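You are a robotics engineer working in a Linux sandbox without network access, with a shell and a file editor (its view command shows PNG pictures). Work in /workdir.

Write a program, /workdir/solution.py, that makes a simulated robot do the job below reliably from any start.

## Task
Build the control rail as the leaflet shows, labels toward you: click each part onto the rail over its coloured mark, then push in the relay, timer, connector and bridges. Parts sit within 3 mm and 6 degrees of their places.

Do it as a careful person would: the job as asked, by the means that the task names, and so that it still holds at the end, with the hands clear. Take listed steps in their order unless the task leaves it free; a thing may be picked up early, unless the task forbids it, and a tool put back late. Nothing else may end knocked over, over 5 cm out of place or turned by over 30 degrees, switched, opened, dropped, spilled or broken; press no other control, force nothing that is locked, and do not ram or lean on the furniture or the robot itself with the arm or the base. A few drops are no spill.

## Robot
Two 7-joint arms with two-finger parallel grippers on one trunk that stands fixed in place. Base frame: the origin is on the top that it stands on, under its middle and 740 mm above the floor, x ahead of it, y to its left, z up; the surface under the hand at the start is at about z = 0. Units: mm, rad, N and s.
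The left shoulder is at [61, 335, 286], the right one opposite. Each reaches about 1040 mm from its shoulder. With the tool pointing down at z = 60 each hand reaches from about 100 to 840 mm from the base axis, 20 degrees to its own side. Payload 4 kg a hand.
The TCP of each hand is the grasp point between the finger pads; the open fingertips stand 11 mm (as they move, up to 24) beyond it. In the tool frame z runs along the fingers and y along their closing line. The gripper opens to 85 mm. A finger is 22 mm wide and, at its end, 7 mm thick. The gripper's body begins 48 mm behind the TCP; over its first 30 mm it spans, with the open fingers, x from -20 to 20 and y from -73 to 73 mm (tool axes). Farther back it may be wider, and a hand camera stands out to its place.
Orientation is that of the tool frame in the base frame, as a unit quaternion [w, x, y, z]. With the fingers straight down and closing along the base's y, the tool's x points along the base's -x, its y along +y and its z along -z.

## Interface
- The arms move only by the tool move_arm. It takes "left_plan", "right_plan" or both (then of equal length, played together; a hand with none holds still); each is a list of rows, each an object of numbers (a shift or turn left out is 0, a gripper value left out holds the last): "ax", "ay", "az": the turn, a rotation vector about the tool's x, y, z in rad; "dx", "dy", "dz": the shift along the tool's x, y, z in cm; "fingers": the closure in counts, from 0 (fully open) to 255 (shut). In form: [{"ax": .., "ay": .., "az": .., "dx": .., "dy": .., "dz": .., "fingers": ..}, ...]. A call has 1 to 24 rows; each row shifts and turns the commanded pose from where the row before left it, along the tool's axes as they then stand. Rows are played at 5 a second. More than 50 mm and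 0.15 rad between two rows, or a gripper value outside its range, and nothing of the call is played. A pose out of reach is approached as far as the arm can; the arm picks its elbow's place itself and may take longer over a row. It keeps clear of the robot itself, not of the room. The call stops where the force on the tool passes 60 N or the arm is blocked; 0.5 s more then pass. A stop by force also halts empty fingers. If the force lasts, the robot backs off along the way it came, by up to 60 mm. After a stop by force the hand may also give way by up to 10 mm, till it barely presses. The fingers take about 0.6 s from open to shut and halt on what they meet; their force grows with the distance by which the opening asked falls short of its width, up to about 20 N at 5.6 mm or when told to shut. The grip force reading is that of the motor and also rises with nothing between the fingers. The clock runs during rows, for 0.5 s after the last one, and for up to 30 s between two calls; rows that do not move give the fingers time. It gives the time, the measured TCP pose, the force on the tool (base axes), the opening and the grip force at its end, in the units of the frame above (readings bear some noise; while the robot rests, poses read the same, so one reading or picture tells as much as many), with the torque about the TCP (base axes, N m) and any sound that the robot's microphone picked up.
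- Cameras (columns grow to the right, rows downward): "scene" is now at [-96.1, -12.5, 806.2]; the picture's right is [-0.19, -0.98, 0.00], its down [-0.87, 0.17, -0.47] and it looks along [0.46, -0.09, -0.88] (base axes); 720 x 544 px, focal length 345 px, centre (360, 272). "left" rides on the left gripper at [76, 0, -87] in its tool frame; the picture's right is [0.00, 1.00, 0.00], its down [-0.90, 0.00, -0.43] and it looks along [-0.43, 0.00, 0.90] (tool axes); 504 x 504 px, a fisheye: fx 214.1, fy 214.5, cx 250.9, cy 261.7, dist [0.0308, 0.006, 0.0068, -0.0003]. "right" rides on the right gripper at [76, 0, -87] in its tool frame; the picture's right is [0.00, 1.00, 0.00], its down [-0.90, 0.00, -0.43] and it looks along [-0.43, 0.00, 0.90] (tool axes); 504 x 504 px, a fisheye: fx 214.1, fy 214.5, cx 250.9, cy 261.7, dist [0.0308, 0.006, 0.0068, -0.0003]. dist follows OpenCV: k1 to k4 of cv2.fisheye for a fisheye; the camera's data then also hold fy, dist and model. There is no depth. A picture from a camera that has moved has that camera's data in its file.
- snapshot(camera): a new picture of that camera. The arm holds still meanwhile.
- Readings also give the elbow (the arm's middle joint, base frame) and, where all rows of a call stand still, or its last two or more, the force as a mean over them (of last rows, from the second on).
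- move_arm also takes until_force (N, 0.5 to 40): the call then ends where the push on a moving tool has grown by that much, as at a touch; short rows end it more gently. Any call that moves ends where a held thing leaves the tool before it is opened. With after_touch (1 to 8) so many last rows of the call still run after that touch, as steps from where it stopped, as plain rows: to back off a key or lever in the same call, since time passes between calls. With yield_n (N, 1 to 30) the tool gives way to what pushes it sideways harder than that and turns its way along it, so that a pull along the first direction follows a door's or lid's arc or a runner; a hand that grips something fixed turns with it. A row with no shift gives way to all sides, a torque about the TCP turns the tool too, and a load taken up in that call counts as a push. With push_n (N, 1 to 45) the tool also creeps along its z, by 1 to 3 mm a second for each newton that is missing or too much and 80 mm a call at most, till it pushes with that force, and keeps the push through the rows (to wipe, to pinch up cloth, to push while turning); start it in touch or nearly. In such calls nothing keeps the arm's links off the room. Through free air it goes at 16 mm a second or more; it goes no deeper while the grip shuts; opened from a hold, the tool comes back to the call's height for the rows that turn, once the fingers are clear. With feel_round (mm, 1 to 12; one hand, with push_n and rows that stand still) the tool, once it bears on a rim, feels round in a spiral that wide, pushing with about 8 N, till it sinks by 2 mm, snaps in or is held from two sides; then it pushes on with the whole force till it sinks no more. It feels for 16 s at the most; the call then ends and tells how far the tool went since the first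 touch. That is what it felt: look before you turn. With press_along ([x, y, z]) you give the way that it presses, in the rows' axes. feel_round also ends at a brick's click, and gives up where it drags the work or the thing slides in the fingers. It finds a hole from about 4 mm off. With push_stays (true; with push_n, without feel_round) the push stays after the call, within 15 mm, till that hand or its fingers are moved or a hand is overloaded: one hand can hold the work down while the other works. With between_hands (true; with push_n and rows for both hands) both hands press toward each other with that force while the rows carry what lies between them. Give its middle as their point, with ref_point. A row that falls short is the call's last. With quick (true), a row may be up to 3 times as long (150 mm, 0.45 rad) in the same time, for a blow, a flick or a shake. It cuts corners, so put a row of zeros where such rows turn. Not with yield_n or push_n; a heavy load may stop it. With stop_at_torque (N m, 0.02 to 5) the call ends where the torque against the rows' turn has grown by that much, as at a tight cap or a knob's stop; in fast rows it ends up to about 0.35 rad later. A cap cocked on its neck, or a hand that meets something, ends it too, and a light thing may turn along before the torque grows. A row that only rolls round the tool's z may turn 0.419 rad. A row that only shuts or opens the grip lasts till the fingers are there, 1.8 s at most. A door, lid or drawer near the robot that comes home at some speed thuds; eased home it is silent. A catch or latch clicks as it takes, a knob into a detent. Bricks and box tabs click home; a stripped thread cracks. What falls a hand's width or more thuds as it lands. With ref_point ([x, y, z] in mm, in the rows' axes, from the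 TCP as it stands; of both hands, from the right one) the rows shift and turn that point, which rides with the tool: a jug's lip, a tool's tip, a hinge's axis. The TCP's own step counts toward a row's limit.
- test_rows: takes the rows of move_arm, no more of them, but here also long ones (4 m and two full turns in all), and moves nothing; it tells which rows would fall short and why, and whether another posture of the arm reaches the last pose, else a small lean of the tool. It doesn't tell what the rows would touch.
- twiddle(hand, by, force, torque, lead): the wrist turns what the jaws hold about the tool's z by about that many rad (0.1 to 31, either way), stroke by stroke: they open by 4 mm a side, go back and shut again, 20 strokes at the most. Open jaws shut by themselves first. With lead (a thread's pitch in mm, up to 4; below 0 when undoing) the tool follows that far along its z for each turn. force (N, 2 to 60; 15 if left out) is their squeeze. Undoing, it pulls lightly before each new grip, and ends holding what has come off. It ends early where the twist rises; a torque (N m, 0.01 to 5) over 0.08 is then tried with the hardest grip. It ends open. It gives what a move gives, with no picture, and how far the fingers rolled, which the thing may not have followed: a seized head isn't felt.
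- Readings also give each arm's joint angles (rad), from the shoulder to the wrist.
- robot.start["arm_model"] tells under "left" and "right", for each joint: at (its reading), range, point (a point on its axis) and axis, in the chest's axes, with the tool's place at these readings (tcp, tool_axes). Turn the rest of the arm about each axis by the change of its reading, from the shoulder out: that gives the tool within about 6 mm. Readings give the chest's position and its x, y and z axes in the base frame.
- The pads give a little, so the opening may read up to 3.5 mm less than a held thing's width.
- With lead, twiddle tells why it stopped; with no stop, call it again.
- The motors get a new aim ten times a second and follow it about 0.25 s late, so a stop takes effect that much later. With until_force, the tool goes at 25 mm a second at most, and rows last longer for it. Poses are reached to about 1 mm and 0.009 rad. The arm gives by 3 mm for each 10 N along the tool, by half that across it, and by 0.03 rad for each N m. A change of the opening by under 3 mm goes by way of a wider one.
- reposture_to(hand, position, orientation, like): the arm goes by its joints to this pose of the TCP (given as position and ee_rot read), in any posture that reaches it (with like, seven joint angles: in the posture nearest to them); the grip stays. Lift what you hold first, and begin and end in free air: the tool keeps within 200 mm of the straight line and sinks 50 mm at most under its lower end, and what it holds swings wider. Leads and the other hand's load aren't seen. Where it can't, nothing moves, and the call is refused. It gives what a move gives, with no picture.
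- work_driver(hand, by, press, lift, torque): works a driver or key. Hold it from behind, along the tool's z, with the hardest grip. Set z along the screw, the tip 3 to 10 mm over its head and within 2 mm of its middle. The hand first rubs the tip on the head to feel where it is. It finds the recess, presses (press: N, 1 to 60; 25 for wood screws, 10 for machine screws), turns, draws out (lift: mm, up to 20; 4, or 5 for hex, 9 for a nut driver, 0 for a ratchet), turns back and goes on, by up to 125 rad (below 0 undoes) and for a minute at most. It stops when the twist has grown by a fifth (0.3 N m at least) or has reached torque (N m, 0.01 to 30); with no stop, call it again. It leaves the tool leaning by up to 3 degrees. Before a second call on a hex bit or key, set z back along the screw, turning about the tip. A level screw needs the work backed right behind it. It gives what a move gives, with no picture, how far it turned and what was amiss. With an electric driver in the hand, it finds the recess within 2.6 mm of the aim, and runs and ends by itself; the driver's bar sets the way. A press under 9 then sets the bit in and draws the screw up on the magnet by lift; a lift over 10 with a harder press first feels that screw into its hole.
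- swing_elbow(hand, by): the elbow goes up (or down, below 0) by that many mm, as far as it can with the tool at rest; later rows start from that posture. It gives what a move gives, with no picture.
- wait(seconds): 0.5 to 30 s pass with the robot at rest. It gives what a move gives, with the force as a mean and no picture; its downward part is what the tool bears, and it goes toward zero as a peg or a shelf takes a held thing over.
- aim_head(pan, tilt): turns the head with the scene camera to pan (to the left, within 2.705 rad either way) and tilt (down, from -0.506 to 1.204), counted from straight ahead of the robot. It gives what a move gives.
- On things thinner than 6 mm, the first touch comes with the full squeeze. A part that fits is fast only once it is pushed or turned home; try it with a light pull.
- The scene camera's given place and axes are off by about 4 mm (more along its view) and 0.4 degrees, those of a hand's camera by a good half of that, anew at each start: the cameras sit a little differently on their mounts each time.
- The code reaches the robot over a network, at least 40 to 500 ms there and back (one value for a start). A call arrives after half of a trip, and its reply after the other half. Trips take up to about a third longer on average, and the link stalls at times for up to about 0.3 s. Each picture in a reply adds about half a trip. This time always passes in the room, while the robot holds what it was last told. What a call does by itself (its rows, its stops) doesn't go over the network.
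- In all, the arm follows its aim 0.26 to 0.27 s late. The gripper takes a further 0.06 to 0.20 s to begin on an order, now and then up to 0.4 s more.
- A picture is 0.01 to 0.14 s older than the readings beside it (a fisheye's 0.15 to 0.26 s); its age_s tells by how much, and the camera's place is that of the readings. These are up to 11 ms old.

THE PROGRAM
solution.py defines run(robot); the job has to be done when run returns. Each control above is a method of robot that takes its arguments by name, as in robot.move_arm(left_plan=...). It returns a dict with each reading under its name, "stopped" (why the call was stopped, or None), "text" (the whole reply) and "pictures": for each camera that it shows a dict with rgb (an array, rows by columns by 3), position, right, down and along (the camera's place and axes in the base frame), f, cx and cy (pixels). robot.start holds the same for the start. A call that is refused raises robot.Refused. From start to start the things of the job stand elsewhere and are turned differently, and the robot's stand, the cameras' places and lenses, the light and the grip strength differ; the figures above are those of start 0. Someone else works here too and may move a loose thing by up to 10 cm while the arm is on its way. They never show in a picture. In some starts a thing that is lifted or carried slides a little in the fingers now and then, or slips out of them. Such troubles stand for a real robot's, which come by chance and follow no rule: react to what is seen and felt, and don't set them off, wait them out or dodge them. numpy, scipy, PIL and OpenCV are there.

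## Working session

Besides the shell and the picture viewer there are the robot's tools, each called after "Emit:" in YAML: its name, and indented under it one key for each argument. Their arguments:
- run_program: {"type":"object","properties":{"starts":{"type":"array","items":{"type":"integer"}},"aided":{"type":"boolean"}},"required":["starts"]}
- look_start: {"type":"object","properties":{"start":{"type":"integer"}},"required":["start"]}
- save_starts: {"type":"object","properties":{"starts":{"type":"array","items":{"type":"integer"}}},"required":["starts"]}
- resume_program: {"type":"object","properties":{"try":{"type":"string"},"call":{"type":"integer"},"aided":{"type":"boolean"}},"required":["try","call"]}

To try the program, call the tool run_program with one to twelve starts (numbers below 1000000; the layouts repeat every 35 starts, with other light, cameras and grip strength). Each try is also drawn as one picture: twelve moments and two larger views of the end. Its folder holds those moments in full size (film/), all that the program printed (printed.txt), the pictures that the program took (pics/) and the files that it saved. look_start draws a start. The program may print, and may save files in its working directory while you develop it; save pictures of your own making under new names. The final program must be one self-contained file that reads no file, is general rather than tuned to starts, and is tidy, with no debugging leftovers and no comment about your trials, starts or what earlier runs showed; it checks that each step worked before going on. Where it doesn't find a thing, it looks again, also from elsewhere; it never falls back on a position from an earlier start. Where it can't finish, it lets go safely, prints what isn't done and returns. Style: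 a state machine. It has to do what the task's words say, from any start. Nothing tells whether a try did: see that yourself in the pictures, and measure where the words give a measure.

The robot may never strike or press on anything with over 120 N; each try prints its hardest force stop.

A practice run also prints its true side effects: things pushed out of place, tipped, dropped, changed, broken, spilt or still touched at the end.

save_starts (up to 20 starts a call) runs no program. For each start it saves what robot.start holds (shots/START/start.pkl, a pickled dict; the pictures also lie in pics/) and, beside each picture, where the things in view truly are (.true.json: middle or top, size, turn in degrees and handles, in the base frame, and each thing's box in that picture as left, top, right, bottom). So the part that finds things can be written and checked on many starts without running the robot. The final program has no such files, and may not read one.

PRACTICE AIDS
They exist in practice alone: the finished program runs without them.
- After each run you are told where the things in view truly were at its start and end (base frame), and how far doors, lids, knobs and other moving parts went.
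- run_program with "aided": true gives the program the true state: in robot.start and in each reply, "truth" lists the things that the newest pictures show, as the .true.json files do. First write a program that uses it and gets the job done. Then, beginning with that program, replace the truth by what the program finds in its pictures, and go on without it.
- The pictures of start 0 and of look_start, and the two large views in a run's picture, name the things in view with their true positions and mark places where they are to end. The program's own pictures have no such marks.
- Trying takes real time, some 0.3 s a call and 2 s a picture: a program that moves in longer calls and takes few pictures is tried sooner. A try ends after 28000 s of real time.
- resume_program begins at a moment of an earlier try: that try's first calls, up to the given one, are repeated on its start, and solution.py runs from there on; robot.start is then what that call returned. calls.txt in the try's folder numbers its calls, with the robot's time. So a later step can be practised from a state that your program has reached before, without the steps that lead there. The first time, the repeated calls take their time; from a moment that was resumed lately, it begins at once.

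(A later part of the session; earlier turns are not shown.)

```bash
cd /workdir; cat src/f_room.py src/g_bench.py
```

```text
# ---------------------------------------------------------------------------- finding the room

def seen_from_above(view, xs, ys, z):
    """The logarithm of the picture's colours on a level grid, and where the picture covers it."""
    pixels = view.project(grid(xs, ys, z))
    return np.log(sample(view.rgb, pixels).astype(np.float32) + 4), sample(view.free, pixels) > 0


def find_board(view):
    """The board's rough pose: the orange rectangle of the right size that stands out most."""
    xs, ys = np.arange(-50, 650, 3.), np.arange(-600, 600, 3.)
    colours, _ = seen_from_above(view, xs, ys, BOARD_TOP)
    orange = (colours[..., 0] - colours[..., 1] > .4) & (colours[..., 1] - colours[..., 2] > .4)
    rim = np.zeros((121, 121), np.float32)
    rim[36:85, 6:115], rim[40:81, 10:111], rim[47:74, 21:100] = -.5, 1, -.2
    best = (0, None)
    for yaw in range(-30, 31, 2):
        kernel = cv2.warpAffine(rim, cv2.getRotationMatrix2D((60, 60), yaw, 1), rim.shape)
        response = cv2.filter2D(orange.astype(np.float32), -1, kernel) / (rim > 0).sum()
        i, j = np.unravel_index(response.argmax(), response.shape)
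        best = max(best, (response[i, j], pose((xs[i], ys[j], 0), rot('z', yaw - 90))), key=lambda b: b[0])
    return best[1] @ pose(-BOARD.middle * (1, 1, 0)) if best[0] > .3 else None


def find_table(view, board):
    """The table's limits in x and y. Its grey is cooler than all that surrounds it."""
    x, y = board[:2, 3]
    xs, ys = np.arange(-450, 1050, 3.), np.arange(y - 900, y + 900, 3.)
    colours, covered = seen_from_above(view, xs, ys, 0)
    warmth = np.where(covered, cv2.GaussianBlur(colours[..., 0] - colours[..., 2], (0, 0), 1.2), np.nan)
    warmth -= np.nanmedian(warmth[abs(xs - x + 150) < 250][:, abs(ys - y) < 450])

    def border(image, places, sign, allowed):
        outer, inner = (image[6:], image[:-6])[::sign]
        rise = np.nan_to_num(np.clip(outer - inner, -.1, .1) * np.clip(2 - inner / .07, 0, 1)).mean(1)
        return places[3:-3][np.where(allowed[3:-3], np.convolve(rise, np.ones(5), 'same'), -1).argmax()]

    across, along = warmth[:, (abs(ys - y) > 330) & (abs(ys - y) < 600)], warmth[abs(xs - x) < 400].T
    return np.array([(border(across, xs, -1, xs < -40), border(across, xs, 1, (xs > x + 250) & (xs < x + 600))),
                     (border(along, ys, -1, ys < y - 450), border(along, ys, 1, ys > y + 450))])


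def find_leaflet(view, board, table):
    """The leaflet's pose, from its bright lower edge behind the board."""
    places = np.arange(board[0, 3] + 70, table[0, 1] - 60, 3.)
    along = np.arange(table[1, 0] + 50, table[1, 1] - 50, 5.)
    best = (-1, None)
    for yaw in np.arange(-15, 15.1, 1):
        points = grid(places, along)
        points[..., 0] -= math.tan(math.radians(yaw)) * (points[..., 1] - board[1, 3])
        bright = np.log(sample(view.rgb, view.project(points)).mean(-1).astype(np.float32) + 4)
        rise = np.clip(np.maximum(bright[4:-1], bright[5:]) - bright[:-5], 0, .5) - .15
        response = cv2.blur(rise, (84, 1), borderType=cv2.BORDER_CONSTANT)
        i, j = np.unravel_index(response.argmax(), response.shape)
        best = max(best, (response[i, j], pose(points[i + 2, j], rot('z', yaw - 90) @ rot('x', -32))), key=lambda b: b[0])
    return best[1]


def find_trays(view, board):
    """The poses of the two dark trays."""
    xs, ys = np.arange(-100, 700, 4.), np.arange(board[1, 3] - 620, board[1, 3] + 620, 4.)
    colours, _ = seen_from_above(view, xs, ys, TRAY_TOP)
    bright = colours.mean(-1)
    dark = np.clip((np.median(bright) - bright - .15) / .2, 0, 1).astype(np.float32)
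    dark *= colours[..., 0] - colours[..., 2] < np.median(colours[..., 0] - colours[..., 2]) + .1
    response = 1.6 * cv2.blur(dark, (52, 54)) - .75 * cv2.blur(dark, (60, 62))
    trays = []
    for _ in range(2):
        i, j = np.unravel_index(response.argmax(), response.shape)
        trays.append(pose((xs[i], ys[j], 0), board[:3, :3]))
        response[:, abs(ys - ys[j]) < 220] = -1
    return trays


def fit_trays(rough, views):
    """The two trays, each searched for round a rough pose; their pockets tell them apart."""
    found = {}
    for i, T in enumerate(rough):
        seen = best_views(views, T[:3, 3])
        patches = [Patch(view, T[:3, 3], 230) for view in seen]
        for shape in TRAYS:
            (guess, _), = sweep_shape(shape, None, rot('z', np.arange(-12, 13, 1.5)) @ T[:3, :3], placed(T, shape.middle),
                                      lattice(75, 3), patches)
            found[i, shape] = fit(shape, guess, seen)
    shapes = max(TRAYS, TRAYS[::-1], key=lambda order: sum(found[key][1] for key in enumerate(order)))
    return [Thing(shape, found[i, shape][0]) for i, shape in enumerate(shapes)]


def room_bodies(table, leaflet):
    """The walls behind and beside the table, and the leaflet with its stand."""
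    (x0, x1), (y0, y1) = table
    walls = Shape([box((x1 - 5, x1 + 300), (y0 - 300, y1 + 600), -100, 2000),
                   box((x0 - 600, x1), (y0 - 300, y0 + 5), -100, 2000)], step=0)
    return [Thing(walls), Thing(Shape([box(426, (-2, 150), -80, 305)], step=0), leaflet)]


def calibrate(views, board):
    """Finds how a hand's camera sits on its mount, from views of the board. Gives that and the board's pose."""
    mount = np.eye(4)
    for span in (9, 6, 4, 2.5, 2):
        slopes, offsets, strengths = [], [], []
        for view in views:
            view.pose = view.given @ mount
            index, pixels, normals = view.edges_of(BOARD, board)
            points = placed(board, BOARD.points[index])
            shift = view.gradients(points, pixels, normals)
            R = view.pose[:3, :3]
            slopes.append(np.c_[-shift @ R, -np.radians(np.cross(points - view.eye, shift)) @ R,
                                shift[:, :2], np.radians(np.cross(points - board[:3, 3], shift))[:, 2]])
            for store, found in zip((offsets, strengths), view.steps(pixels, normals, span)):
                store.append(found)
        step, support = solve(*map(np.concatenate, (slopes, offsets, strengths)), span, np.repeat([.3, 3, .01], 3))
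        mount = mount @ nudge(step[:6])
        board = pose(board[:3, 3] + (*step[6:8], 0), rot('z', step[8]) @ board[:3, :3])
    return mount, board, support


# ------------------------------------------------------------------- what is where on the table

SURE = .42    # the support from which a find counts


def rests(kind, usual):
    """The turns in which a kind lies on a level floor: the usual ones, or the rare ones."""
    faces = [np.eye(3), rot('x', 180), rot('y', 90), rot('x', 90), rot('y', -90), rot('x', -90)]
    for i, R in enumerate(faces[:4] if kind.two_way else faces):
        flat = abs(R[2]) @ kind.shape.size < kind.shape.size.min() + 1
        if usual == (flat or i == 0 and kind not in BRIDGES):
            yaws = np.arange(0, 180 if kind.two_way and i < 2 else 360, 6 if kind.shape.radius > 28 else 10)
            yield rot('z', yaws) @ R, abs(R[2]) @ kind.shape.size / 2


def leanings(kind):
    """Turns in coarse steps all round."""
    tilts = [rot('y', a) @ rot('z', b) for a in (35, 65, 115, 145) for b in range(0, 180 if kind.two_way else 360, 45)]
    return np.concatenate([rot('z', np.arange(0, 360, 18)) @ R for R in tilts])


def best_views(views, place, blockers=(), count=3):
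    """The views that show a place best, from different sides."""
    probes = place + np.array([(0, 0, 5), (16, 16, 5), (-16, 16, 5), (16, -16, 5), (-16, -16, 5)])
    ranks = {}
    for view in views:
        rank = length(view.eye - place) + length((view.eye - place)[:2])
        hidden = (~view.shows(probes, blockers)).sum() if rank < 850 else 5
        if hidden < 3:
            ranks[view] = rank + 120 * hidden
    chosen = []
    for view in sorted(ranks, key=ranks.get):
        if all(length(view.eye - other.eye) > 25 for other in chosen):
            chosen.append(view)
    return chosen[:count]


def climb(kind, T, patches, level):
    """Tilts and shifts a part for as long as the evidence for it grows."""
    turns = Rotation.from_rotvec(np.radians(list(itertools.product((-1, 0, 1), repeat=3))))
    best = -1e9
    for size, step in ((16, 2.5), (7, 1.3)):
        tilts = Rotation.from_rotvec(size * turns.as_rotvec()).as_matrix()
        for _ in range(4):
            (better, evidence), = sweep_shape(kind.shape, kind.paint, tilts @ T[:3, :3], placed(T, kind.shape.middle),
                                              lattice(2 * step, step, 2 * step), patches, level)
            if evidence <= best:
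                break
            T, best = better, evidence
    return T


class Bench:
    """The table with the board, the trays, the leaflet and the parts."""

    def __init__(self, table, board, trays, leaflet):
        self.table, self.board, self.trays, self.leaflet = table, board, trays, leaflet
        self.tall = room_bodies(table, leaflet)
        self.loose, self.fitted, self.leads = [], [], []
        (x0, x1), (y0, y1) = table
        self.cells = grid(np.arange(x0 + 15, x1 - 15, 5.), np.arange(y0 + 15, y1 - 15, 5.), 15.)

    @property
    def fixed(self):
        return [self.board] + self.trays + self.fitted

    def balance(self, view):
        """Tells a view the bare table's colour in it."""
        points = self.cells[::4, ::4].reshape(-1, 3) * (1, 1, 0)
        points = points[np.argsort(length(points - view.eye))[:900]]
        for body in [self.board, self.tall[1]] + self.trays:
            points = points[body.shape.hull.distance(local(body.pose, points)) > 12]
        points = points[view.shows(points, self.tall[1:])][:400]
        if len(points) > 15:
            view.white = np.log(np.median(sample(view.rgb, view.project(points)), 0) + 6.)
        return view

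    def spots(self, views, least=.11):
        """Places with edges or colours that no known thing accounts for, the clearest first."""
        cells = self.cells.reshape(-1, 3)
        total, weight = np.zeros(len(cells)), np.full(len(cells), .15)
        for view in views:
            if view.cells is None:
                near = np.flatnonzero(length(cells - view.eye) < min(480, 2 * view.eye[2]))
                view.cells = near[view.shows(cells[near], self.tall[1:])]
                strength, direction = ridges(view.rgb)
                strength = np.maximum(strength - .3, 0)
                maps = np.dstack([strength, strength * np.cos(2 * direction), strength * np.sin(2 * direction),
                                  np.isin(colour_names(view.rgb, view.white), range(2, DIM))]) * view.free[..., None]
                view.signs = sample(cv2.GaussianBlur(maps, (0, 0), 2), view.project(cells[view.cells]))
            signs = np.zeros((len(cells), 4), np.float32)
            signs[view.cells] = view.signs
            for thing in self.fixed + self.loose:
                covered = Thing(thing.shape.hull, thing.pose).hides(view.eye, cells[view.cells], 4)
                signs[view.cells[covered], :3 if thing in self.trays else 4] = 0
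            signs = cv2.GaussianBlur(signs.reshape(len(self.cells), -1, 4), (0, 0), 2.2).reshape(-1, 4)[view.cells]
            corners = np.maximum(signs[:, 0] - length(signs[:, 1:3]), 0)
            share = np.minimum(330 / length(cells[view.cells] - view.eye), 1.2) ** 4
            total[view.cells] += share * np.sqrt(corners + .15 * signs[:, 3] ** 2)
            weight[view.cells] += share
        level = cv2.GaussianBlur((total / weight).reshape(self.cells.shape[:2]), (0, 0), 1.8).ravel()
        known = set(self.loose)
        while level.max() > least:
            place = cells[level.argmax()]
            yield place
            level[length(cells - place) < 27] = 0
            for part in set(self.loose) - known:
                near = np.flatnonzero(level > least)
                level[near[part.distance(cells[near]) < 28]] = 0
            known = set(self.loose)

    def floors(self, place, span):
        """The heights on which a part near a place may stand, each with the height that hides it."""
        found, bare = [], True
        for thing in [self.board] + self.trays:
            outside = (abs(local(thing.pose, place) - thing.shape.middle) - thing.shape.size / 2)[:2].max()
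            bare &= outside > -span
            if outside < 0:
                found += [(BOARD_TOP, 0), (RAIL_TOP, 0)] if thing is self.board else [(TRAY_FLOOR, TRAY_TOP), (TRAY_TOP, 0)]
        return [(0., 0.)] * bool(bare) + found

    def appraise(self, kind, T, views, patches, level, freedom, others):
        """Fits a part to the views; gives it with the evidence for it, or None if it cannot be so."""
        T, support = fit(kind.shape, T, views, others, freedom, (4, 2.5))
        part = Part(kind, T)
        skin = placed(T, kind.shape.skin)
        room = gap_to(skin, np.zeros(len(skin)), self.fixed + MAST + self.tall, skin[:, 2].min())
        colour, _ = colour_match(kind, T, views, others)
        if not -3 < room < 3 or support < .3 or colour < (-.2 if kind.colour in ('plain', 'dark') else .25):
            return None
        (_, part.score), = sweep_shape(kind.shape, kind.paint, T[None, :3, :3], part.middle, lattice(1, 1), patches, level)
        part.support, part.colour = support, colour
        part.score *= (.5 + support) * (1 if freedom is ON_PLANE else .9)
        return part

    def identify(self, place, views, kinds, span=None, thorough=False):
        """The part of one of these kinds that the views show best near a place, or None."""
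        others = [t for t in self.fixed + self.loose if t.distance(place[None])[0] < 130]
        patches = [Patch(view, place + UP * 5, 70) for view in views]
        for patch, tray in itertools.product(patches, self.trays):
            if tray.distance(place[None])[0] < 50:
                patch.discount(tray)
        inner = [patch.colours[:, patch.size // 3:-patch.size // 3, patch.size // 3:-patch.size // 3] for patch in patches]
        present = np.mean([(maps > 0).sum((1, 2)) for maps in inner], 0) > 25
        guesses = []
        for kind in kinds:
            if present[COLOURS.index('blue' if kind is SUPPLY and not thorough else kind.colour)]:
                shifts = lattice(span or 8 + .55 * kind.shape.radius, 2.3)
                lying = [*rests(kind, True), *(rests(kind, False) if thorough else ())]
                for (floor, level), (turns, height) in itertools.product(self.floors(place, 25), lying):
                    found = sweep_shape(kind.shape, kind.paint, turns, (*place[:2], floor + height), shifts, patches, level, 2)
                    guesses += [(evidence, kind, T, level) for T, evidence in found]
        guesses.sort(key=lambda guess: -guess[0])
        guesses = [guess for guess in guesses if guess[0] > max(10, .5 * guesses[0][0])]
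        parts = [self.appraise(kind, T, views, patches, level, ON_PLANE, others) for _, kind, T, level in guesses[:6]]
        if thorough and guesses:
            _, kind, T, _ = guesses[0]
            middle = placed(T, kind.shape.middle)
            level = max(level for _, level in self.floors(middle, 0))
            starts = sweep_shape(kind.shape, kind.paint, leanings(kind), middle, lattice(8, 2.6, 8), patches, level, 5)
            for T in [T for T, _ in starts] + [T for _, other, T, _ in guesses[:3] if other is kind]:
                parts.append(self.appraise(kind, climb(kind, T, patches, level), views, patches, level, ANY_WAY, others))
        return max(filter(None, parts), key=lambda part: part.score, default=None)

    def missing(self, held=()):
        """The kinds of the kit's parts that are not accounted for."""
        lacking = Counter(KIT) - Counter(part.kind for part in [*self.loose, *self.fitted, *held])
        return list(lacking)

    def faint_spots(self, views):
        return self.spots(views, .06)

    def pockets(self, _):
        return [placed(tray.pose, (x, y, 15)) for tray in self.trays for x, y, _, _ in POCKETS[TRAYS.index(tray.shape)]]

    def tops(self, _):
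        return [p for thing in [self.board] + self.trays for p in placed(thing.pose, grid(*(
            spaced(a, b, 36) for a, b in thing.shape.bounds.T[:2]), 15).reshape(-1, 3))]

    def find_parts(self, views, rounds):
        """Adds the missing parts that the views show. Each round names places, kinds and thoroughness."""
        for places, kinds, thorough in rounds:
            for place in places(views) if set(kinds) & set(self.missing()) else ():
                wanted = [kind for kind in self.missing() if kind in kinds]
                if not wanted:
                    break
                seen = best_views(views, place, self.tall[1:])
                if wanted and seen and all(part.distance(place[None])[0] > 6 for part in self.loose):
                    part = self.identify(place, seen, wanted, thorough=thorough)
                    if part and not thorough and (part.support < .52 or part.kind in BRIDGES and part.middle[2] > 6):
                        part = self.identify(part.middle, best_views(views, part.middle, self.tall[1:]) or seen, wanted,
                                             thorough=part.kind in BRIDGES) or part
                    if part:
                        part.how = places.__name__, thorough, len(seen)
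                        self.admit(part)

    def admit(self, part):
        """Takes up a find in place of weaker ones in the same space; a weak one is only a lead."""
        sure = bool(part.support > SURE and part.score > 25)
        skin = placed(part.pose, part.shape.skin)
        rivals = [other for other in self.loose + self.leads * (not sure) if other.distance(skin).min() < -3]
        if all(part.score > other.score for other in rivals) and (sure or not set(rivals) & set(self.loose)):
            self.loose = [other for other in self.loose if other not in rivals] + [part] * sure
            self.leads = [other for other in self.leads if other not in rivals] + [part] * (not sure)
```

```bash
cd /workdir; cat src/h_motion.py; cat dev/sv1.py; cat dev/dv.py; cat dev/fake.py
```

```text
# -------------------------------------------------------------------------------------- motion

UPPER_ARM, FOREARM, HAND = 420.8, 314.4, 309.5
CRUISE = 98.    # no part of a travelling hand or its load goes lower
WRIST_TO_TOOL = np.diag([-1., -1., 1.])


class Setback(Exception):
    """A step did not go as planned."""


def chain_of_balls(a, b, radius, step=25.):
    return Balls(np.linspace(a, b, 1 + math.ceil(np.linalg.norm(np.subtract(b, a)) / step)), radius)


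MAST = [Thing(Shape([box((-130, 80), 58, 40, 112)], step=0)),
        Balls([(0, 0, z) for z in (0, 15, 30)], 53.), chain_of_balls((-15, 0, 110), (-150, 0, 760), 32.),
        Balls([(-115, 0, 810)], 95.)]


def gap_to(centres, radii, obstacles, enough):
    """Least distance between a set of spheres and the obstacles, capped at enough."""
    middle = (centres.min(0) + centres.max(0)) / 2
    extent = (length(centres - middle) + radii).max()
    least = enough
    for obstacle in obstacles:
        if obstacle.distance(middle[None])[0] - extent < least:
            least = min(least, float((obstacle.distance(centres) - radii).min()))
    return least


def zyz(M):
    return np.stack([np.arctan2(M[:, 1, 2], M[:, 0, 2]), np.arccos(np.clip(M[:, 2, 2], -1, 1)),
                     np.arctan2(M[:, 2, 1], -M[:, 2, 0])], 1)


class Arm:
    """One arm's readings, kinematics and body."""

    def __init__(self, rig, name):
        self.rig, self.name = rig, name
        left = name == 'left'
        self.shoulder = np.array([60., 330. if left else -330., 285.7])
        self.signs = np.array([-1, 1, 1, 1, 1, 1, 1] if left else [1, 1, -1, 1, -1, 1, -1])
        self.limits = np.array(rig.robot.start['arm_model'][name]['range'])
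        self.column = chain_of_balls(self.shoulder * (1, 1, 0), self.shoulder, 51., 18.)
        self.mount = np.eye(4)    # how the camera sits off its given place
        self.load = None          # the held part, with its pose in the tool frame

    def read(self, key):
        return np.array(self.rig.reading[f'{self.name}_{key}'], float)

    @property
    def tool(self):
        return pose(self.read('position'), Rotation.from_quat(np.roll(self.read('ee_rot'), -1)).as_matrix())

    @property
    def joints(self):
        return self.read('joint angles')

    @property
    def gap(self):
        return float(np.clip(self.read('finger_gap'), 0, 85))

    def links(self, joints):
        """Elbows, wrists and tool poses for rows of joint angles."""
        a = np.degrees(np.atleast_2d(joints) * self.signs).T
        upper = rot('z', a[0]) @ rot('y', a[1]) @ rot('z', a[2])
        fore = upper @ rot('y', a[3])
        T = np.tile(np.eye(4), (len(upper), 1, 1))
        T[:, :3, :3] = fore @ rot('z', a[4]) @ rot('y', a[5]) @ rot('z', a[6]) @ WRIST_TO_TOOL
        elbow = self.shoulder + UPPER_ARM * upper[:, :, 2]
        wrist = elbow + FOREARM * fore[:, :, 2]
        T[:, :3, 3] = wrist + HAND * T[:, :3, 2]
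        return elbow, wrist, T

    def postures(self, T):
        """All joint angles that put the tool at T, and how awkward each of them is."""
        wrist = T[:3, 3] - HAND * T[:3, 2]
        span = float(length(wrist - self.shoulder))
        if not 240 < span < 722:
            return np.zeros((0, 7)), np.zeros(0)
        axis = (wrist - self.shoulder) / span
        along = (UPPER_ARM ** 2 - FOREARM ** 2 + span ** 2) / (2 * span)
        top = unit(UP - axis * axis[2])
        swing = np.radians(np.arange(-72., 73, 4) + 1e-3)[:, None]
        elbow = self.shoulder + along * axis + math.sqrt(UPPER_ARM ** 2 - along ** 2) * (
            top * np.cos(swing) + np.cross(axis, top) * np.sin(swing))
        upper, fore = unit(elbow - self.shoulder), unit(wrist - elbow)
        hinge = unit(np.cross(upper, fore))
        first = zyz(np.stack([np.cross(hinge, upper), hinge, upper], 2))
        last = zyz(np.stack([np.cross(hinge, fore), hinge, fore], 1) @ T[:3, :3] @ WRIST_TO_TOOL)
        bend = np.arccos((upper * fore).sum(1))[:, None]
        both = [[angles, angles * (1, -1, 1) + (np.pi, 0, np.pi)] for angles in (first, last)]
        q = np.concatenate([np.hstack([a, bend, b]) for a, b in itertools.product(*both)]) * self.signs
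        q = (q + np.pi) % (2 * np.pi) - np.pi
        room = np.minimum(q - self.limits[:, 0], self.limits[:, 1] - q).min(1)
        cost = (np.tile(abs(swing[:, 0]), 4) + .5 * abs(q[:, 2]) + .25 * q[:, 4] ** 2 + 5 * np.maximum(0, .35 - room)
                + 3 * np.maximum(0, .35 - abs(q[:, 5])) + np.maximum(0, abs(q[:, 0]) - 1.8))
        keep = room > .07
        return q[keep], cost[keep]

    def follow(self, joints, T):
        """The posture that reaches a near pose T from the given one, or None."""
        q, _ = self.postures(T)
        change = abs(q - joints).max(1, initial=0)
        return q[change.argmin()] if len(q) and change.min() < .9 else None

    def limb(self, joints):
        """Spheres round the links down to the gripper, for rows of joint angles."""
        elbow, wrist, T = self.links(joints)
        chains = [np.linspace(self.shoulder + 0 * elbow, elbow, 10)[1:], np.linspace(elbow, wrist, 9)[1:],
                  np.linspace(wrist, T[:, :3, 3] - 150 * T[:, :3, 2], 6)[1:]]
        return np.concatenate(chains).transpose(1, 0, 2), np.repeat([56., 52., 47.], [9, 8, 5]), T

    def body(self, joints=None):
        """The whole arm above its column, roughly, as an obstacle."""
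        centres, radii, T = self.limb(self.joints if joints is None else joints)
        hand = placed(T[0], [(0, 35, -55), (0, -35, -55), (0, 0, -5), (0, 0, -105), (68, 0, -110), (55, 0, -155)])
        return Balls(np.concatenate([centres[0], hand]), np.r_[radii, 44, 44, 54, 48, 32, 48])

    def hand(self, gap=None):
        """The gripper and its load as spheres in the tool frame."""
        balls = hand_balls(self.gap if gap is None else gap)
        if self.load is None:
            return balls
        corners = self.load.corners
        return Balls(np.concatenate([balls.centres, corners]), np.r_[balls.radii, np.full(len(corners), 2.)])

    def clearance(self, joints, hand, obstacles, floor=None, enough=40.):
        """Least distance from the obstacles, and from the level floor, over rows of joint angles."""
        limbs, radii, tools = self.limb(joints)
        hands = hand.centres @ tools[:, :3, :3].transpose(0, 2, 1) + tools[:, None, :3, 3]
        least = enough if floor is None else min(enough, float((hands[..., 2] - hand.radii).min() - floor))
        least = gap_to(limbs.reshape(-1, 3), np.tile(radii, len(limbs)), obstacles, least)
        least = gap_to(limbs[:, -7:].reshape(-1, 3), np.tile(radii[-7:], len(limbs)), [self.column], least)
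        for i in range(0, len(hands), 4):
            some = hands[i:i + 4]
            least = gap_to(some.reshape(-1, 3), np.tile(hand.radii, len(some)), [self.column] + obstacles, least)
        return least


def sweep(a, b):
    return np.linspace(a, b, 2 + int(abs(b - a).max() / .07))


class Rig:
    """The robot's two arms, moved clear of each other and of the room."""

    def __init__(self, robot):
        self.robot, self.reading = robot, robot.start
        self.arms = [Arm(self, 'left'), Arm(self, 'right')]
        self.room = []    # walls and other tall things

    def other(self, arm):
        return self.arms[arm is self.arms[0]]

    def fixtures(self, arm):
        return self.room + MAST + [self.other(arm).column]

    def call(self, control, **arguments):
        try:
            self.reading = getattr(self.robot, control)(**arguments)
        except self.robot.Refused as refusal:
            raise Setback(f'{control} was refused: {refusal}')
        return self.reading

    def look(self, arm):
        picture = self.robot.snapshot(camera=arm.name)['pictures'][arm.name]
        bodies = MAST + [a.column for a in self.arms] + [self.other(arm).body()]
        view = View(picture, arm.mount, arm.tool, arm.gap, bodies)
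        view.arm = arm
        return view

    def best_posture(self, arm, T, hand, margin=10., near=None):
        """A good posture for the pose T that is clear of the fixtures, and its cost; or None."""
        q, cost = arm.postures(T)
        fixtures = self.fixtures(arm)
        if not len(q) or gap_to(placed(T, hand.centres), hand.radii, fixtures + [arm.column], margin) < margin:
            return None
        cost = cost + .12 * abs(q - (arm.joints if near is None else near)).max(1)
        for i in np.argsort(cost)[[0, *range(1, min(len(q), 36), 3)]]:
            centres, radii, _ = arm.limb(q[i])
            if gap_to(centres[0], radii, fixtures, margin + 8) >= margin + 8:
                return q[i], cost[i]
        return None

    def route(self, arm, goal, obstacles):
        """Postures that lead to the goal along straight lines in the joints, or None."""
        start, hand = arm.joints, arm.hand()
        floor = CRUISE - 15
        need = min([15.] + [arm.clearance(q, hand, obstacles, floor) - 3 for q in (start, goal)])
        stops = [start, goal]
        for t, (q2, q4) in itertools.product((0, .5, 1), ((.45, 1.55), (.05, 1.95), (-.2, 1.8))):
            blend = start + t * (goal - start)
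            stops.append(np.array([blend[0] * (1 - .3 * (abs(blend[0]) > 1.6)), q2, 0, q4, 0, np.pi - q2 - q4, blend[6]]))
        stops += [q - (0, lift, 0, lift / 3, 0, -lift, 0) for q in (start, goal) for lift in (.12, .3)]
        random = np.random.default_rng(0)
        stops += [start + random.random() * (goal - start) + random.normal((0, -.2, 0, 0, 0, 0, 0), .35) for _ in range(16)]
        stops = stops[:2] + [q for q in np.clip(stops[2:], arm.limits[:, 0] + .1, arm.limits[:, 1] - .1)]
        known = {}

        def passable(leg):
            if leg not in known:
                path = sweep(stops[leg[0]], stops[leg[1]])
                known[leg] = all(arm.clearance(q, hand, obstacles, floor, need) >= need for q in (path[-1], path[::4], path))
            return known[leg]

        duration = abs(np.array(stops)[:, None] - np.array(stops)).max(2) + .5
        ways = [(0, *via, 1) for n in range(3) for via in itertools.permutations(range(2, len(stops)), n)]
        for way in sorted(ways, key=lambda w: sum(duration[leg] for leg in zip(w, w[1:]))):
            legs = list(zip(way, way[1:]))
            if all(passable(leg) for leg in [legs[0], legs[-1]] + legs):
                return [stops[i] for i in way]
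        return None

    def make_way(self, arm, postures):
        """Folds the other arm away if it stands near any of these postures."""
        other = self.other(arm)

        def distance(joints):
            return gap_to(*swept, [other.body(joints)], 200.)

        bodies = [arm.body(q) for q in postures]
        swept = np.concatenate([b.centres for b in bodies]), np.concatenate([b.radii for b in bodies])
        if distance(other.joints) > 45:
            return
        roll, turn = other.joints[6], other.joints[0]
        parks = [np.array([q1, q2, 0, q4, 0, np.pi - q2 - q4, roll])
                 for q1 in np.arange(-2.8, 2.9, .4) for q2, q4 in ((-.2, 2.05), (.15, 1.75))]
        obstacles = self.fixtures(other)
        parks = [q for q in parks if other.clearance(q, other.hand(), obstacles) > 20]
        for park in sorted(parks, key=lambda q: 2 * abs(q[0] - turn) + abs(q[0]) - min(distance(q), 130) / 12)[:6]:
            way = distance(park) > 20 and self.route(other, park, obstacles + [arm.body()])
            if way:
                return self.run_route(other, way)

    def run_route(self, arm, way, T=None):
        for a, b in zip(way, way[1:]):
            path = arm.links(sweep(a, b))[2][:, :3, 3]
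            stray = length(path - np.linspace(path[0], path[-1], len(path))).max()
            sag = min(path[0, 2], path[-1, 2]) - path[:, 2].min()
            pieces = 1 + int(math.sqrt(max(stray / 130, sag / 25)))
            for i, q in enumerate(np.linspace(a, b, pieces + 1)[1:], 1):
                target = T if T is not None and b is way[-1] and i == pieces else arm.links(q)[2][0]
                reply = self.call('reposture_to', hand=arm.name, position=target[:3, 3].tolist(), like=q.tolist(),
                                  orientation=np.roll(Rotation.from_matrix(target[:3, :3]).as_quat(), 1).tolist())
                if reply['stopped']:
                    raise Setback(f'the {arm.name} arm was stopped: {reply["stopped"]}')

    def travel(self, arm, T, joints=None, then=(), beside=False):
        """Takes the tool to T through free air. then are postures that will follow; with beside,
        the other arm stays where it is."""
        if joints is None:
            found = self.best_posture(arm, T, arm.hand())
            if not found:
                raise Setback(f'the {arm.name} arm cannot reach {T[:3, 3].round()}')
            joints = found[0]
        fixtures = self.fixtures(arm)
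        if not beside:
            way = self.route(arm, joints, fixtures) or [arm.joints, joints]
            self.make_way(arm, [q for a, b in zip(way, way[1:]) for q in sweep(a, b)[::2]] + [joints, *then])
        way = self.route(arm, joints, fixtures + [self.other(arm).body()])
        if not way:
            raise Setback(f'the {arm.name} arm finds no way to {T[:3, 3].round()}')
        self.run_route(arm, way, T)

    def shift(self, arm, move, turn=np.zeros(3), step=30., rest=0, gap=None, **options):
        """Moves the tool in a straight line by a shift and a rotation vector (rad), both in base axes."""
        R = arm.tool[:3, :3]
        n = max(1, math.ceil(length(np.asarray(move, float)) / step), math.ceil(length(turn) / .12))
        twist = R.T @ turn / n
        rows = []
        for _ in range(n):
            rows.append(dict(zip(('dx', 'dy', 'dz', 'ax', 'ay', 'az'), np.r_[R.T @ move / n / 10, twist].tolist())))
            R = R @ Rotation.from_rotvec(twist).as_matrix()
        if gap is not None:
            rows[0]['fingers'] = closure(gap)
        rows += [{'dz': 0.}] * rest
        for i in range(0, len(rows), 24):
            reply = self.call('move_arm', **{f'{arm.name}_plan': rows[i:i + 24]}, **options)
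            if reply['stopped']:
                break
        return reply

    def glide(self, arm, T, gain=1., **options):
        """Moves the tool in a straight line toward T. Tells whether nothing stopped it."""
        now = arm.tool
        turn = Rotation.from_matrix(T[:3, :3] @ now[:3, :3].T).as_rotvec()
        reply = self.shift(arm, gain * (T[:3, 3] - now[:3, 3]), gain * turn, **options)
        return not reply['stopped'] and 'out of reach' not in reply['text']

    def grip(self, arm, gap):
        return self.call('move_arm', **{f'{arm.name}_plan': [{'fingers': closure(gap)}]})

    def rest(self, arm):
        """Lets the arm come to rest, as it has to for a picture."""
        return self.shift(arm, np.zeros(3))

import pickle, os, time
def save(v,name):
    pickle.dump(dict(rgb=v.rgb,given=v.given,pose=v.pose,focal=v.focal,centre=v.centre,lens=v.lens,tool=v.tool,gap=v.gap,arm=v.arm.name,other=v.bodies[-1].centres,other_r=v.bodies[-1].radii,truth=TRUTH[0]),open(name+'.pkl','wb'))
TRUTH=[None]
def viewpoints(rig, sample_view, cells, seen, wanted=2, height=195., least=4):
    """Tool poses from which the cells are seen often enough, chosen greedily."""
    seen = seen.copy()
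    camera = inv(sample_view.tool) @ sample_view.given
    blockers = rig.room[1:] + MAST + [arm.column for arm in rig.arms]
    options = []
    lo, hi = cells.min(0), cells.max(0)
    for eye in grid(np.arange(lo[0] - 40, hi[0] + 90, 90), np.arange(lo[1] - 40, hi[1] + 90, 90), height - CAMERA[2]).reshape(-1, 3):
        near = np.flatnonzero(length(cells - eye) < 1.4 * eye[2])
        for body in blockers:
            near = near[~body.hides(eye, cells[near])]
        for arm, turn in itertools.product(rig.arms, (90, 180, 270)):
            yaw = heading(eye - arm.shoulder) + turn
            T = facing_down(eye, yaw) @ pose(-CAMERA)
            if len(near) and 200 < length((T[:3, 3] - arm.shoulder)[:2]) < 680:
                covered = near[sample(sample_view.free, sample_view.project(cells[near], T @ camera)) > 0]
                options.append((arm, T, covered, (1 if turn == 180 else .85) * (1 if eye[1] * arm.shoulder[1] > 0 else .85)))
    chosen = []
    while options:
        gains = [weight * np.maximum(wanted - seen[covered], 0).sum() for _, _, covered, weight in options]
        if max(gains) < least:
            break
        arm, T, covered, _ = options.pop(int(np.argmax(gains)))
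        if rig.best_posture(arm, T, hand_balls(85), 25):
            seen[covered] += 1
            chosen.append((arm, T))
            options = [o for o in options if length((o[1] @ camera - T @ camera)[:3, 3]) > 50]
    return chosen, seen
def run(robot):
    rig=Rig(robot); t0=time.process_time()
    snap=robot.snapshot
    class Rb:
        def __getattr__(s,k): return getattr(robot,k)
        def snapshot(s,**k):
            r=snap(**k); TRUTH[0]=r.get('truth'); return r
    rig.robot=Rb()
    v=View(robot.start['pictures']['scene']); B,_=fit(BOARD,find_board(v),[v]); tb=find_table(v,B); L=find_leaflet(v,B,tb); tr=find_trays(v,B)
    rig.room=room_bodies(tb,L); views=[]; out=dict(table=tb,leaflet=L,trays=tr)
    def go(arm,T):
        t=rig.reading['time']
        try: rig.travel(arm,T); rig.rest(arm)
        except Setback as e: print('SETBACK',e); return
        v=rig.look(arm); views.append(v); print(arm.name,T[:3,3].round(),'dt %.1f'%(rig.reading['time']-t),(arm.tool-T)[:3,3].round(1),arm.joints.round(2),file=log); return v
    log=open('log.txt','w')
    cells=grid(np.arange(-90,tb[0,1]-30,35),np.arange(tb[1,0]+60,tb[1,1]-30,35),15).reshape(-1,3)
    cells=cells[length(cells-B[:3,3])<600]
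    for b in rig.room+MAST+[a.column for a in rig.arms]: cells=cells[b.distance(cells)>5]
    plan=None
    for arm in rig.arms:
        vs=[]; az=heading(B[:3,3]-arm.shoulder)
        for turn in sorted((90,180,270),reverse=bool(arm.joints[6]*arm.signs[6]<0)):
            Ts=[facing_down(B[:3,3]+[0,0,112],az+turn+d)@pose([-back,0,0]) for d in (0,25,-25,50,-50) for back in (45,10)]
            v=go(arm,next(T for T in Ts+Ts[:1] if rig.best_posture(arm,T,hand_balls(85),20)))
            if v: vs.append(v)
        arm.mount,B,s=calibrate(vs,B); print(arm.name,'mount',arm.mount[:3,3].round(2),'%.2f'%angle_of(arm.mount),B[:2,3].round(2),'%.2f %.2f'%(heading(B[:3,1]),s))
        if plan is None:
            plan,seen=viewpoints(rig,vs[0],cells,np.zeros(len(cells))); print(len(plan),'views; seen',np.bincount(np.minimum(seen,3).astype(int)))
        mine=[T for a,T in plan if a is arm]
        while mine:
            c=[abs(rig.best_posture(arm,T,hand_balls(85))[0]-arm.joints).max() for T in mine]; go(arm,mine.pop(int(np.argmin(c))))
        out['mount_'+arm.name]=arm.mount
    out['board']=B; pickle.dump(out,open('room.pkl','wb'))
    for i,v in enumerate(views): v.pose=v.given@v.arm.mount; TRUTH[0]=v.truth; save(v,'v%02d'%i)
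    print('time',rig.reading['time'],'cpu',time.process_time()-t0)
_look=Rig.look
def look(s,arm):
    v=_look(s,arm); v.truth=TRUTH[0]; return v
Rig.look=look
import sys,glob,pickle,json,os,time
import numpy as np
np.set_printoptions(precision=2,suppress=True,linewidth=170)
sys.path.insert(0,'/workdir/dev')
import vt
from vt import sheet,gain
for f in sorted(glob.glob('/workdir/src/[a-y]_*.py')): exec(compile(open(f).read(),f,'exec'),globals())
def oldview(p,mount=np.eye(4)):
    c=vt.pk(p if p[0]=='/' else '/workdir/runs/'+p); v=View(c,mount,pose(c['tcp'],c['R']),c['gap']); v.c=c; return v
def crop(v,P,w,n=420,g=1.5):
    k=n/w; o=v.project(np.array(P,float))-w/2; M=np.float32([[k,0,-o[0]*k],[0,k,-o[1]*k]])
    im=cv2.warpAffine(v.rgb,M,(n,n),flags=cv2.INTER_CUBIC); fr=cv2.warpAffine(v.free*255,M,(n,n))>127
    im=(255*np.clip(im/255.*g,0,1)**.8).astype(np.uint8); im[~fr,2]=np.minimum(im[~fr,2].astype(int)+50,255)
    return im,(lambda uv:(uv-o)*k)
def over(v,things,P=None,w=None,n=420,g=1.5,blockers=(),text=None,flip=True):
    if not isinstance(things,list): things=[things]
    if P is None: P=things[0].middle
    if w is None: w=2.5*things[0].shape.radius*v.focal[0]/length(P-v.eye)
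    im,f=crop(v,P,w,n,g)
    for k,t in enumerate(things):
        i,px,nn=v.edges_of(t.shape,t.pose,list(blockers)+[o for o in things if o is not t])
        for p in f(px): cv2.circle(im,tuple(int(x*16) for x in p),14,[(255,0,255),(0,255,255),(0,255,0)][k%3],-1,cv2.LINE_AA,4)
    if flip and v.lens is not None: im=np.ascontiguousarray(im[::-1,::-1])
    if text: cv2.putText(im,text,(3,14),0,.45,(255,255,0),1,cv2.LINE_AA)
    return im
def truths(s):
    T={}
    for c in ['scene','left','right']:
        for t in json.load(open(f'/workdir/shots/{s%35}/pics/000_{c}.true.json'))['things']: T[(t['name'],tuple(t['centre']))]=t
    return list(T.values())
def start(s): return pickle.load(open('/workdir/shots/%d/start.pkl'%s,'rb'))
def mkview(c,mount=None):
    g=c['given']; p=dict(rgb=c['rgb'],position=g[:3,3],right=g[:3,0],down=g[:3,1],along=g[:3,2],f=c['focal'][0],fy=c['focal'][1],cx=c['centre'][0],cy=c['centre'][1],dist=c['lens'],model='fisheye')
    cols=[chain_of_balls((60,y,0),(60,y,285.7),51.,18.) for y in (330,-330)]
    v=View(p,inv(g)@c['pose'] if mount is None else mount,c['tool'],c['gap'],MAST+cols+[Balls(c['other'],c['other_r'])]); v.name=c['arm']; v.truth=c.get('truth'); v.c=c; return v
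def dataset(s):
    d='/workdir/data/%s/'%s; V=[mkview(pickle.load(open(f,'rb'))) for f in sorted(glob.glob(d+'v*.pkl'))]
    room=pickle.load(open(d+'room.pkl','rb')); T={}
    for v in V:
        for t in v.truth or []: T.setdefault((t['name'],tuple(np.round(np.array(t['centre'])/3))),t)
    return V,room,list(T.values())
LAY=sorted(int(x) for x in os.listdir('/workdir/data'))
def rect(v,T,w,h,res,z=0):
    P=placed(T,grid(np.arange(-w/2,w/2,res)+res/2,np.arange(-h/2,h/2,res)+res/2,z)); px=v.project(P).astype(np.float32)
    return np.ascontiguousarray(cv2.remap(v.rgb,px[...,0],px[...,1],cv2.INTER_CUBIC).transpose(1,0,2)[::-1])
def nearest(V,P,n=3):
    P=np.array(P,float); c=[v for v in V if v.shows(P+np.array([[0,0,0],[15,15,0],[-15,15,0],[15,-15,0],[-15,-15,0.]])).all()]
    return sorted(c,key=lambda v:length(v.eye-P)+length((v.eye-P)[:2]))[:n]
NAMES={'power supply':SUPPLY,'circuit breaker':BREAKER,'black relay socket':BLACK_SOCKET,'teal timer socket':TEAL_SOCKET,'grey rail terminal':GREY,'blue rail terminal':BLUE,'green rail terminal':GREEN,'end stop':END_STOP,'orange relay':RELAY,'yellow timer':TIMER,'green connector':CONNECTOR,'red bridge':RED_BRIDGE,'blue bridge':BLUE_BRIDGE}
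def true_part(t):
    k=NAMES.get(t['name'])
    if k is None: return None
    R=rot('z',t['yaw'])
    if t['tilt']>5: R=R@(rot('x',90) if k in BRIDGES else rot('y',90))
    return Part(k,pose(t['centre'],R)@pose((0,0,-t['size'][2]/2)))
def bench_of(s):
    V,room,T=dataset(s)
    if 'trays3' not in room:
        t0=time.time(); tr=fit_trays(room['trays'],V); room['trays3']=[(TRAYS.index(t.shape),t.pose) for t in tr]; pickle.dump(room,open('/workdir/data/%d/room.pkl'%s,'wb'))
        print(s,[(TRAYS.index(t.shape),(t.pose-room['board_right'])[:2,3].round(1),round(heading(t.pose[:3,1]),1)) for t in tr],'%.1f'%(time.time()-t0))
    b=Bench(room['table'],Thing(BOARD,room['board_right']),[Thing(TRAYS[k],t) for k,t in room['trays3']],room['leaflet'])
    for v in V: b.balance(v)
    return b,V,T
def match(p,T):
    c=[(length(np.array(t['centre'])-p.middle),t) for t in T if NAMES.get(t['name']) is p.kind]
    if not c: return 'new'
    d,t=min(c,key=lambda x:x[0]); q=true_part(t)
    a=min(angle_of(inv(q.pose)@p.pose@w) for w in p.kind.twins)
    return 'FALSE' if d>12 else 'ok' if d<2.5 and a<5 else 'off %.1f %.0f'%(d,a)
class FakeRobot:
    """kinematics-only stand-in, to test the planners offline"""
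    class Refused(Exception): pass
    def __init__(s,n):
        s.start=start(n); s.r={k:v for k,v in s.start.items() if k!='pictures'}; s.n=0
    def reposture_to(s,hand,position,orientation,like):
        s.r=dict(s.r); s.r['time']+=abs(np.array(like)-s.r[hand+'_joint angles']).max()/.33+1
        s.r[hand+'_position']=position; s.r[hand+'_ee_rot']=orientation; s.r[hand+'_joint angles']=like; return s.r
    def move_arm(s,**k): s.r=dict(s.r); s.r['time']+=.7; return s.r
    def snapshot(s,camera):
        p=dict(s.start['pictures'][camera]); q=lambda r:pose(r[camera+'_position'],Rotation.from_quat(np.roll(r[camera+'_ee_rot'],-1)).as_matrix())
        D=q(s.r)@inv(q(s.start)); p['position']=placed(D,p['position'])
        for k in('right','down','along'): p[k]=D[:3,:3]@p[k]
        return {'pictures':{camera:p}}
```

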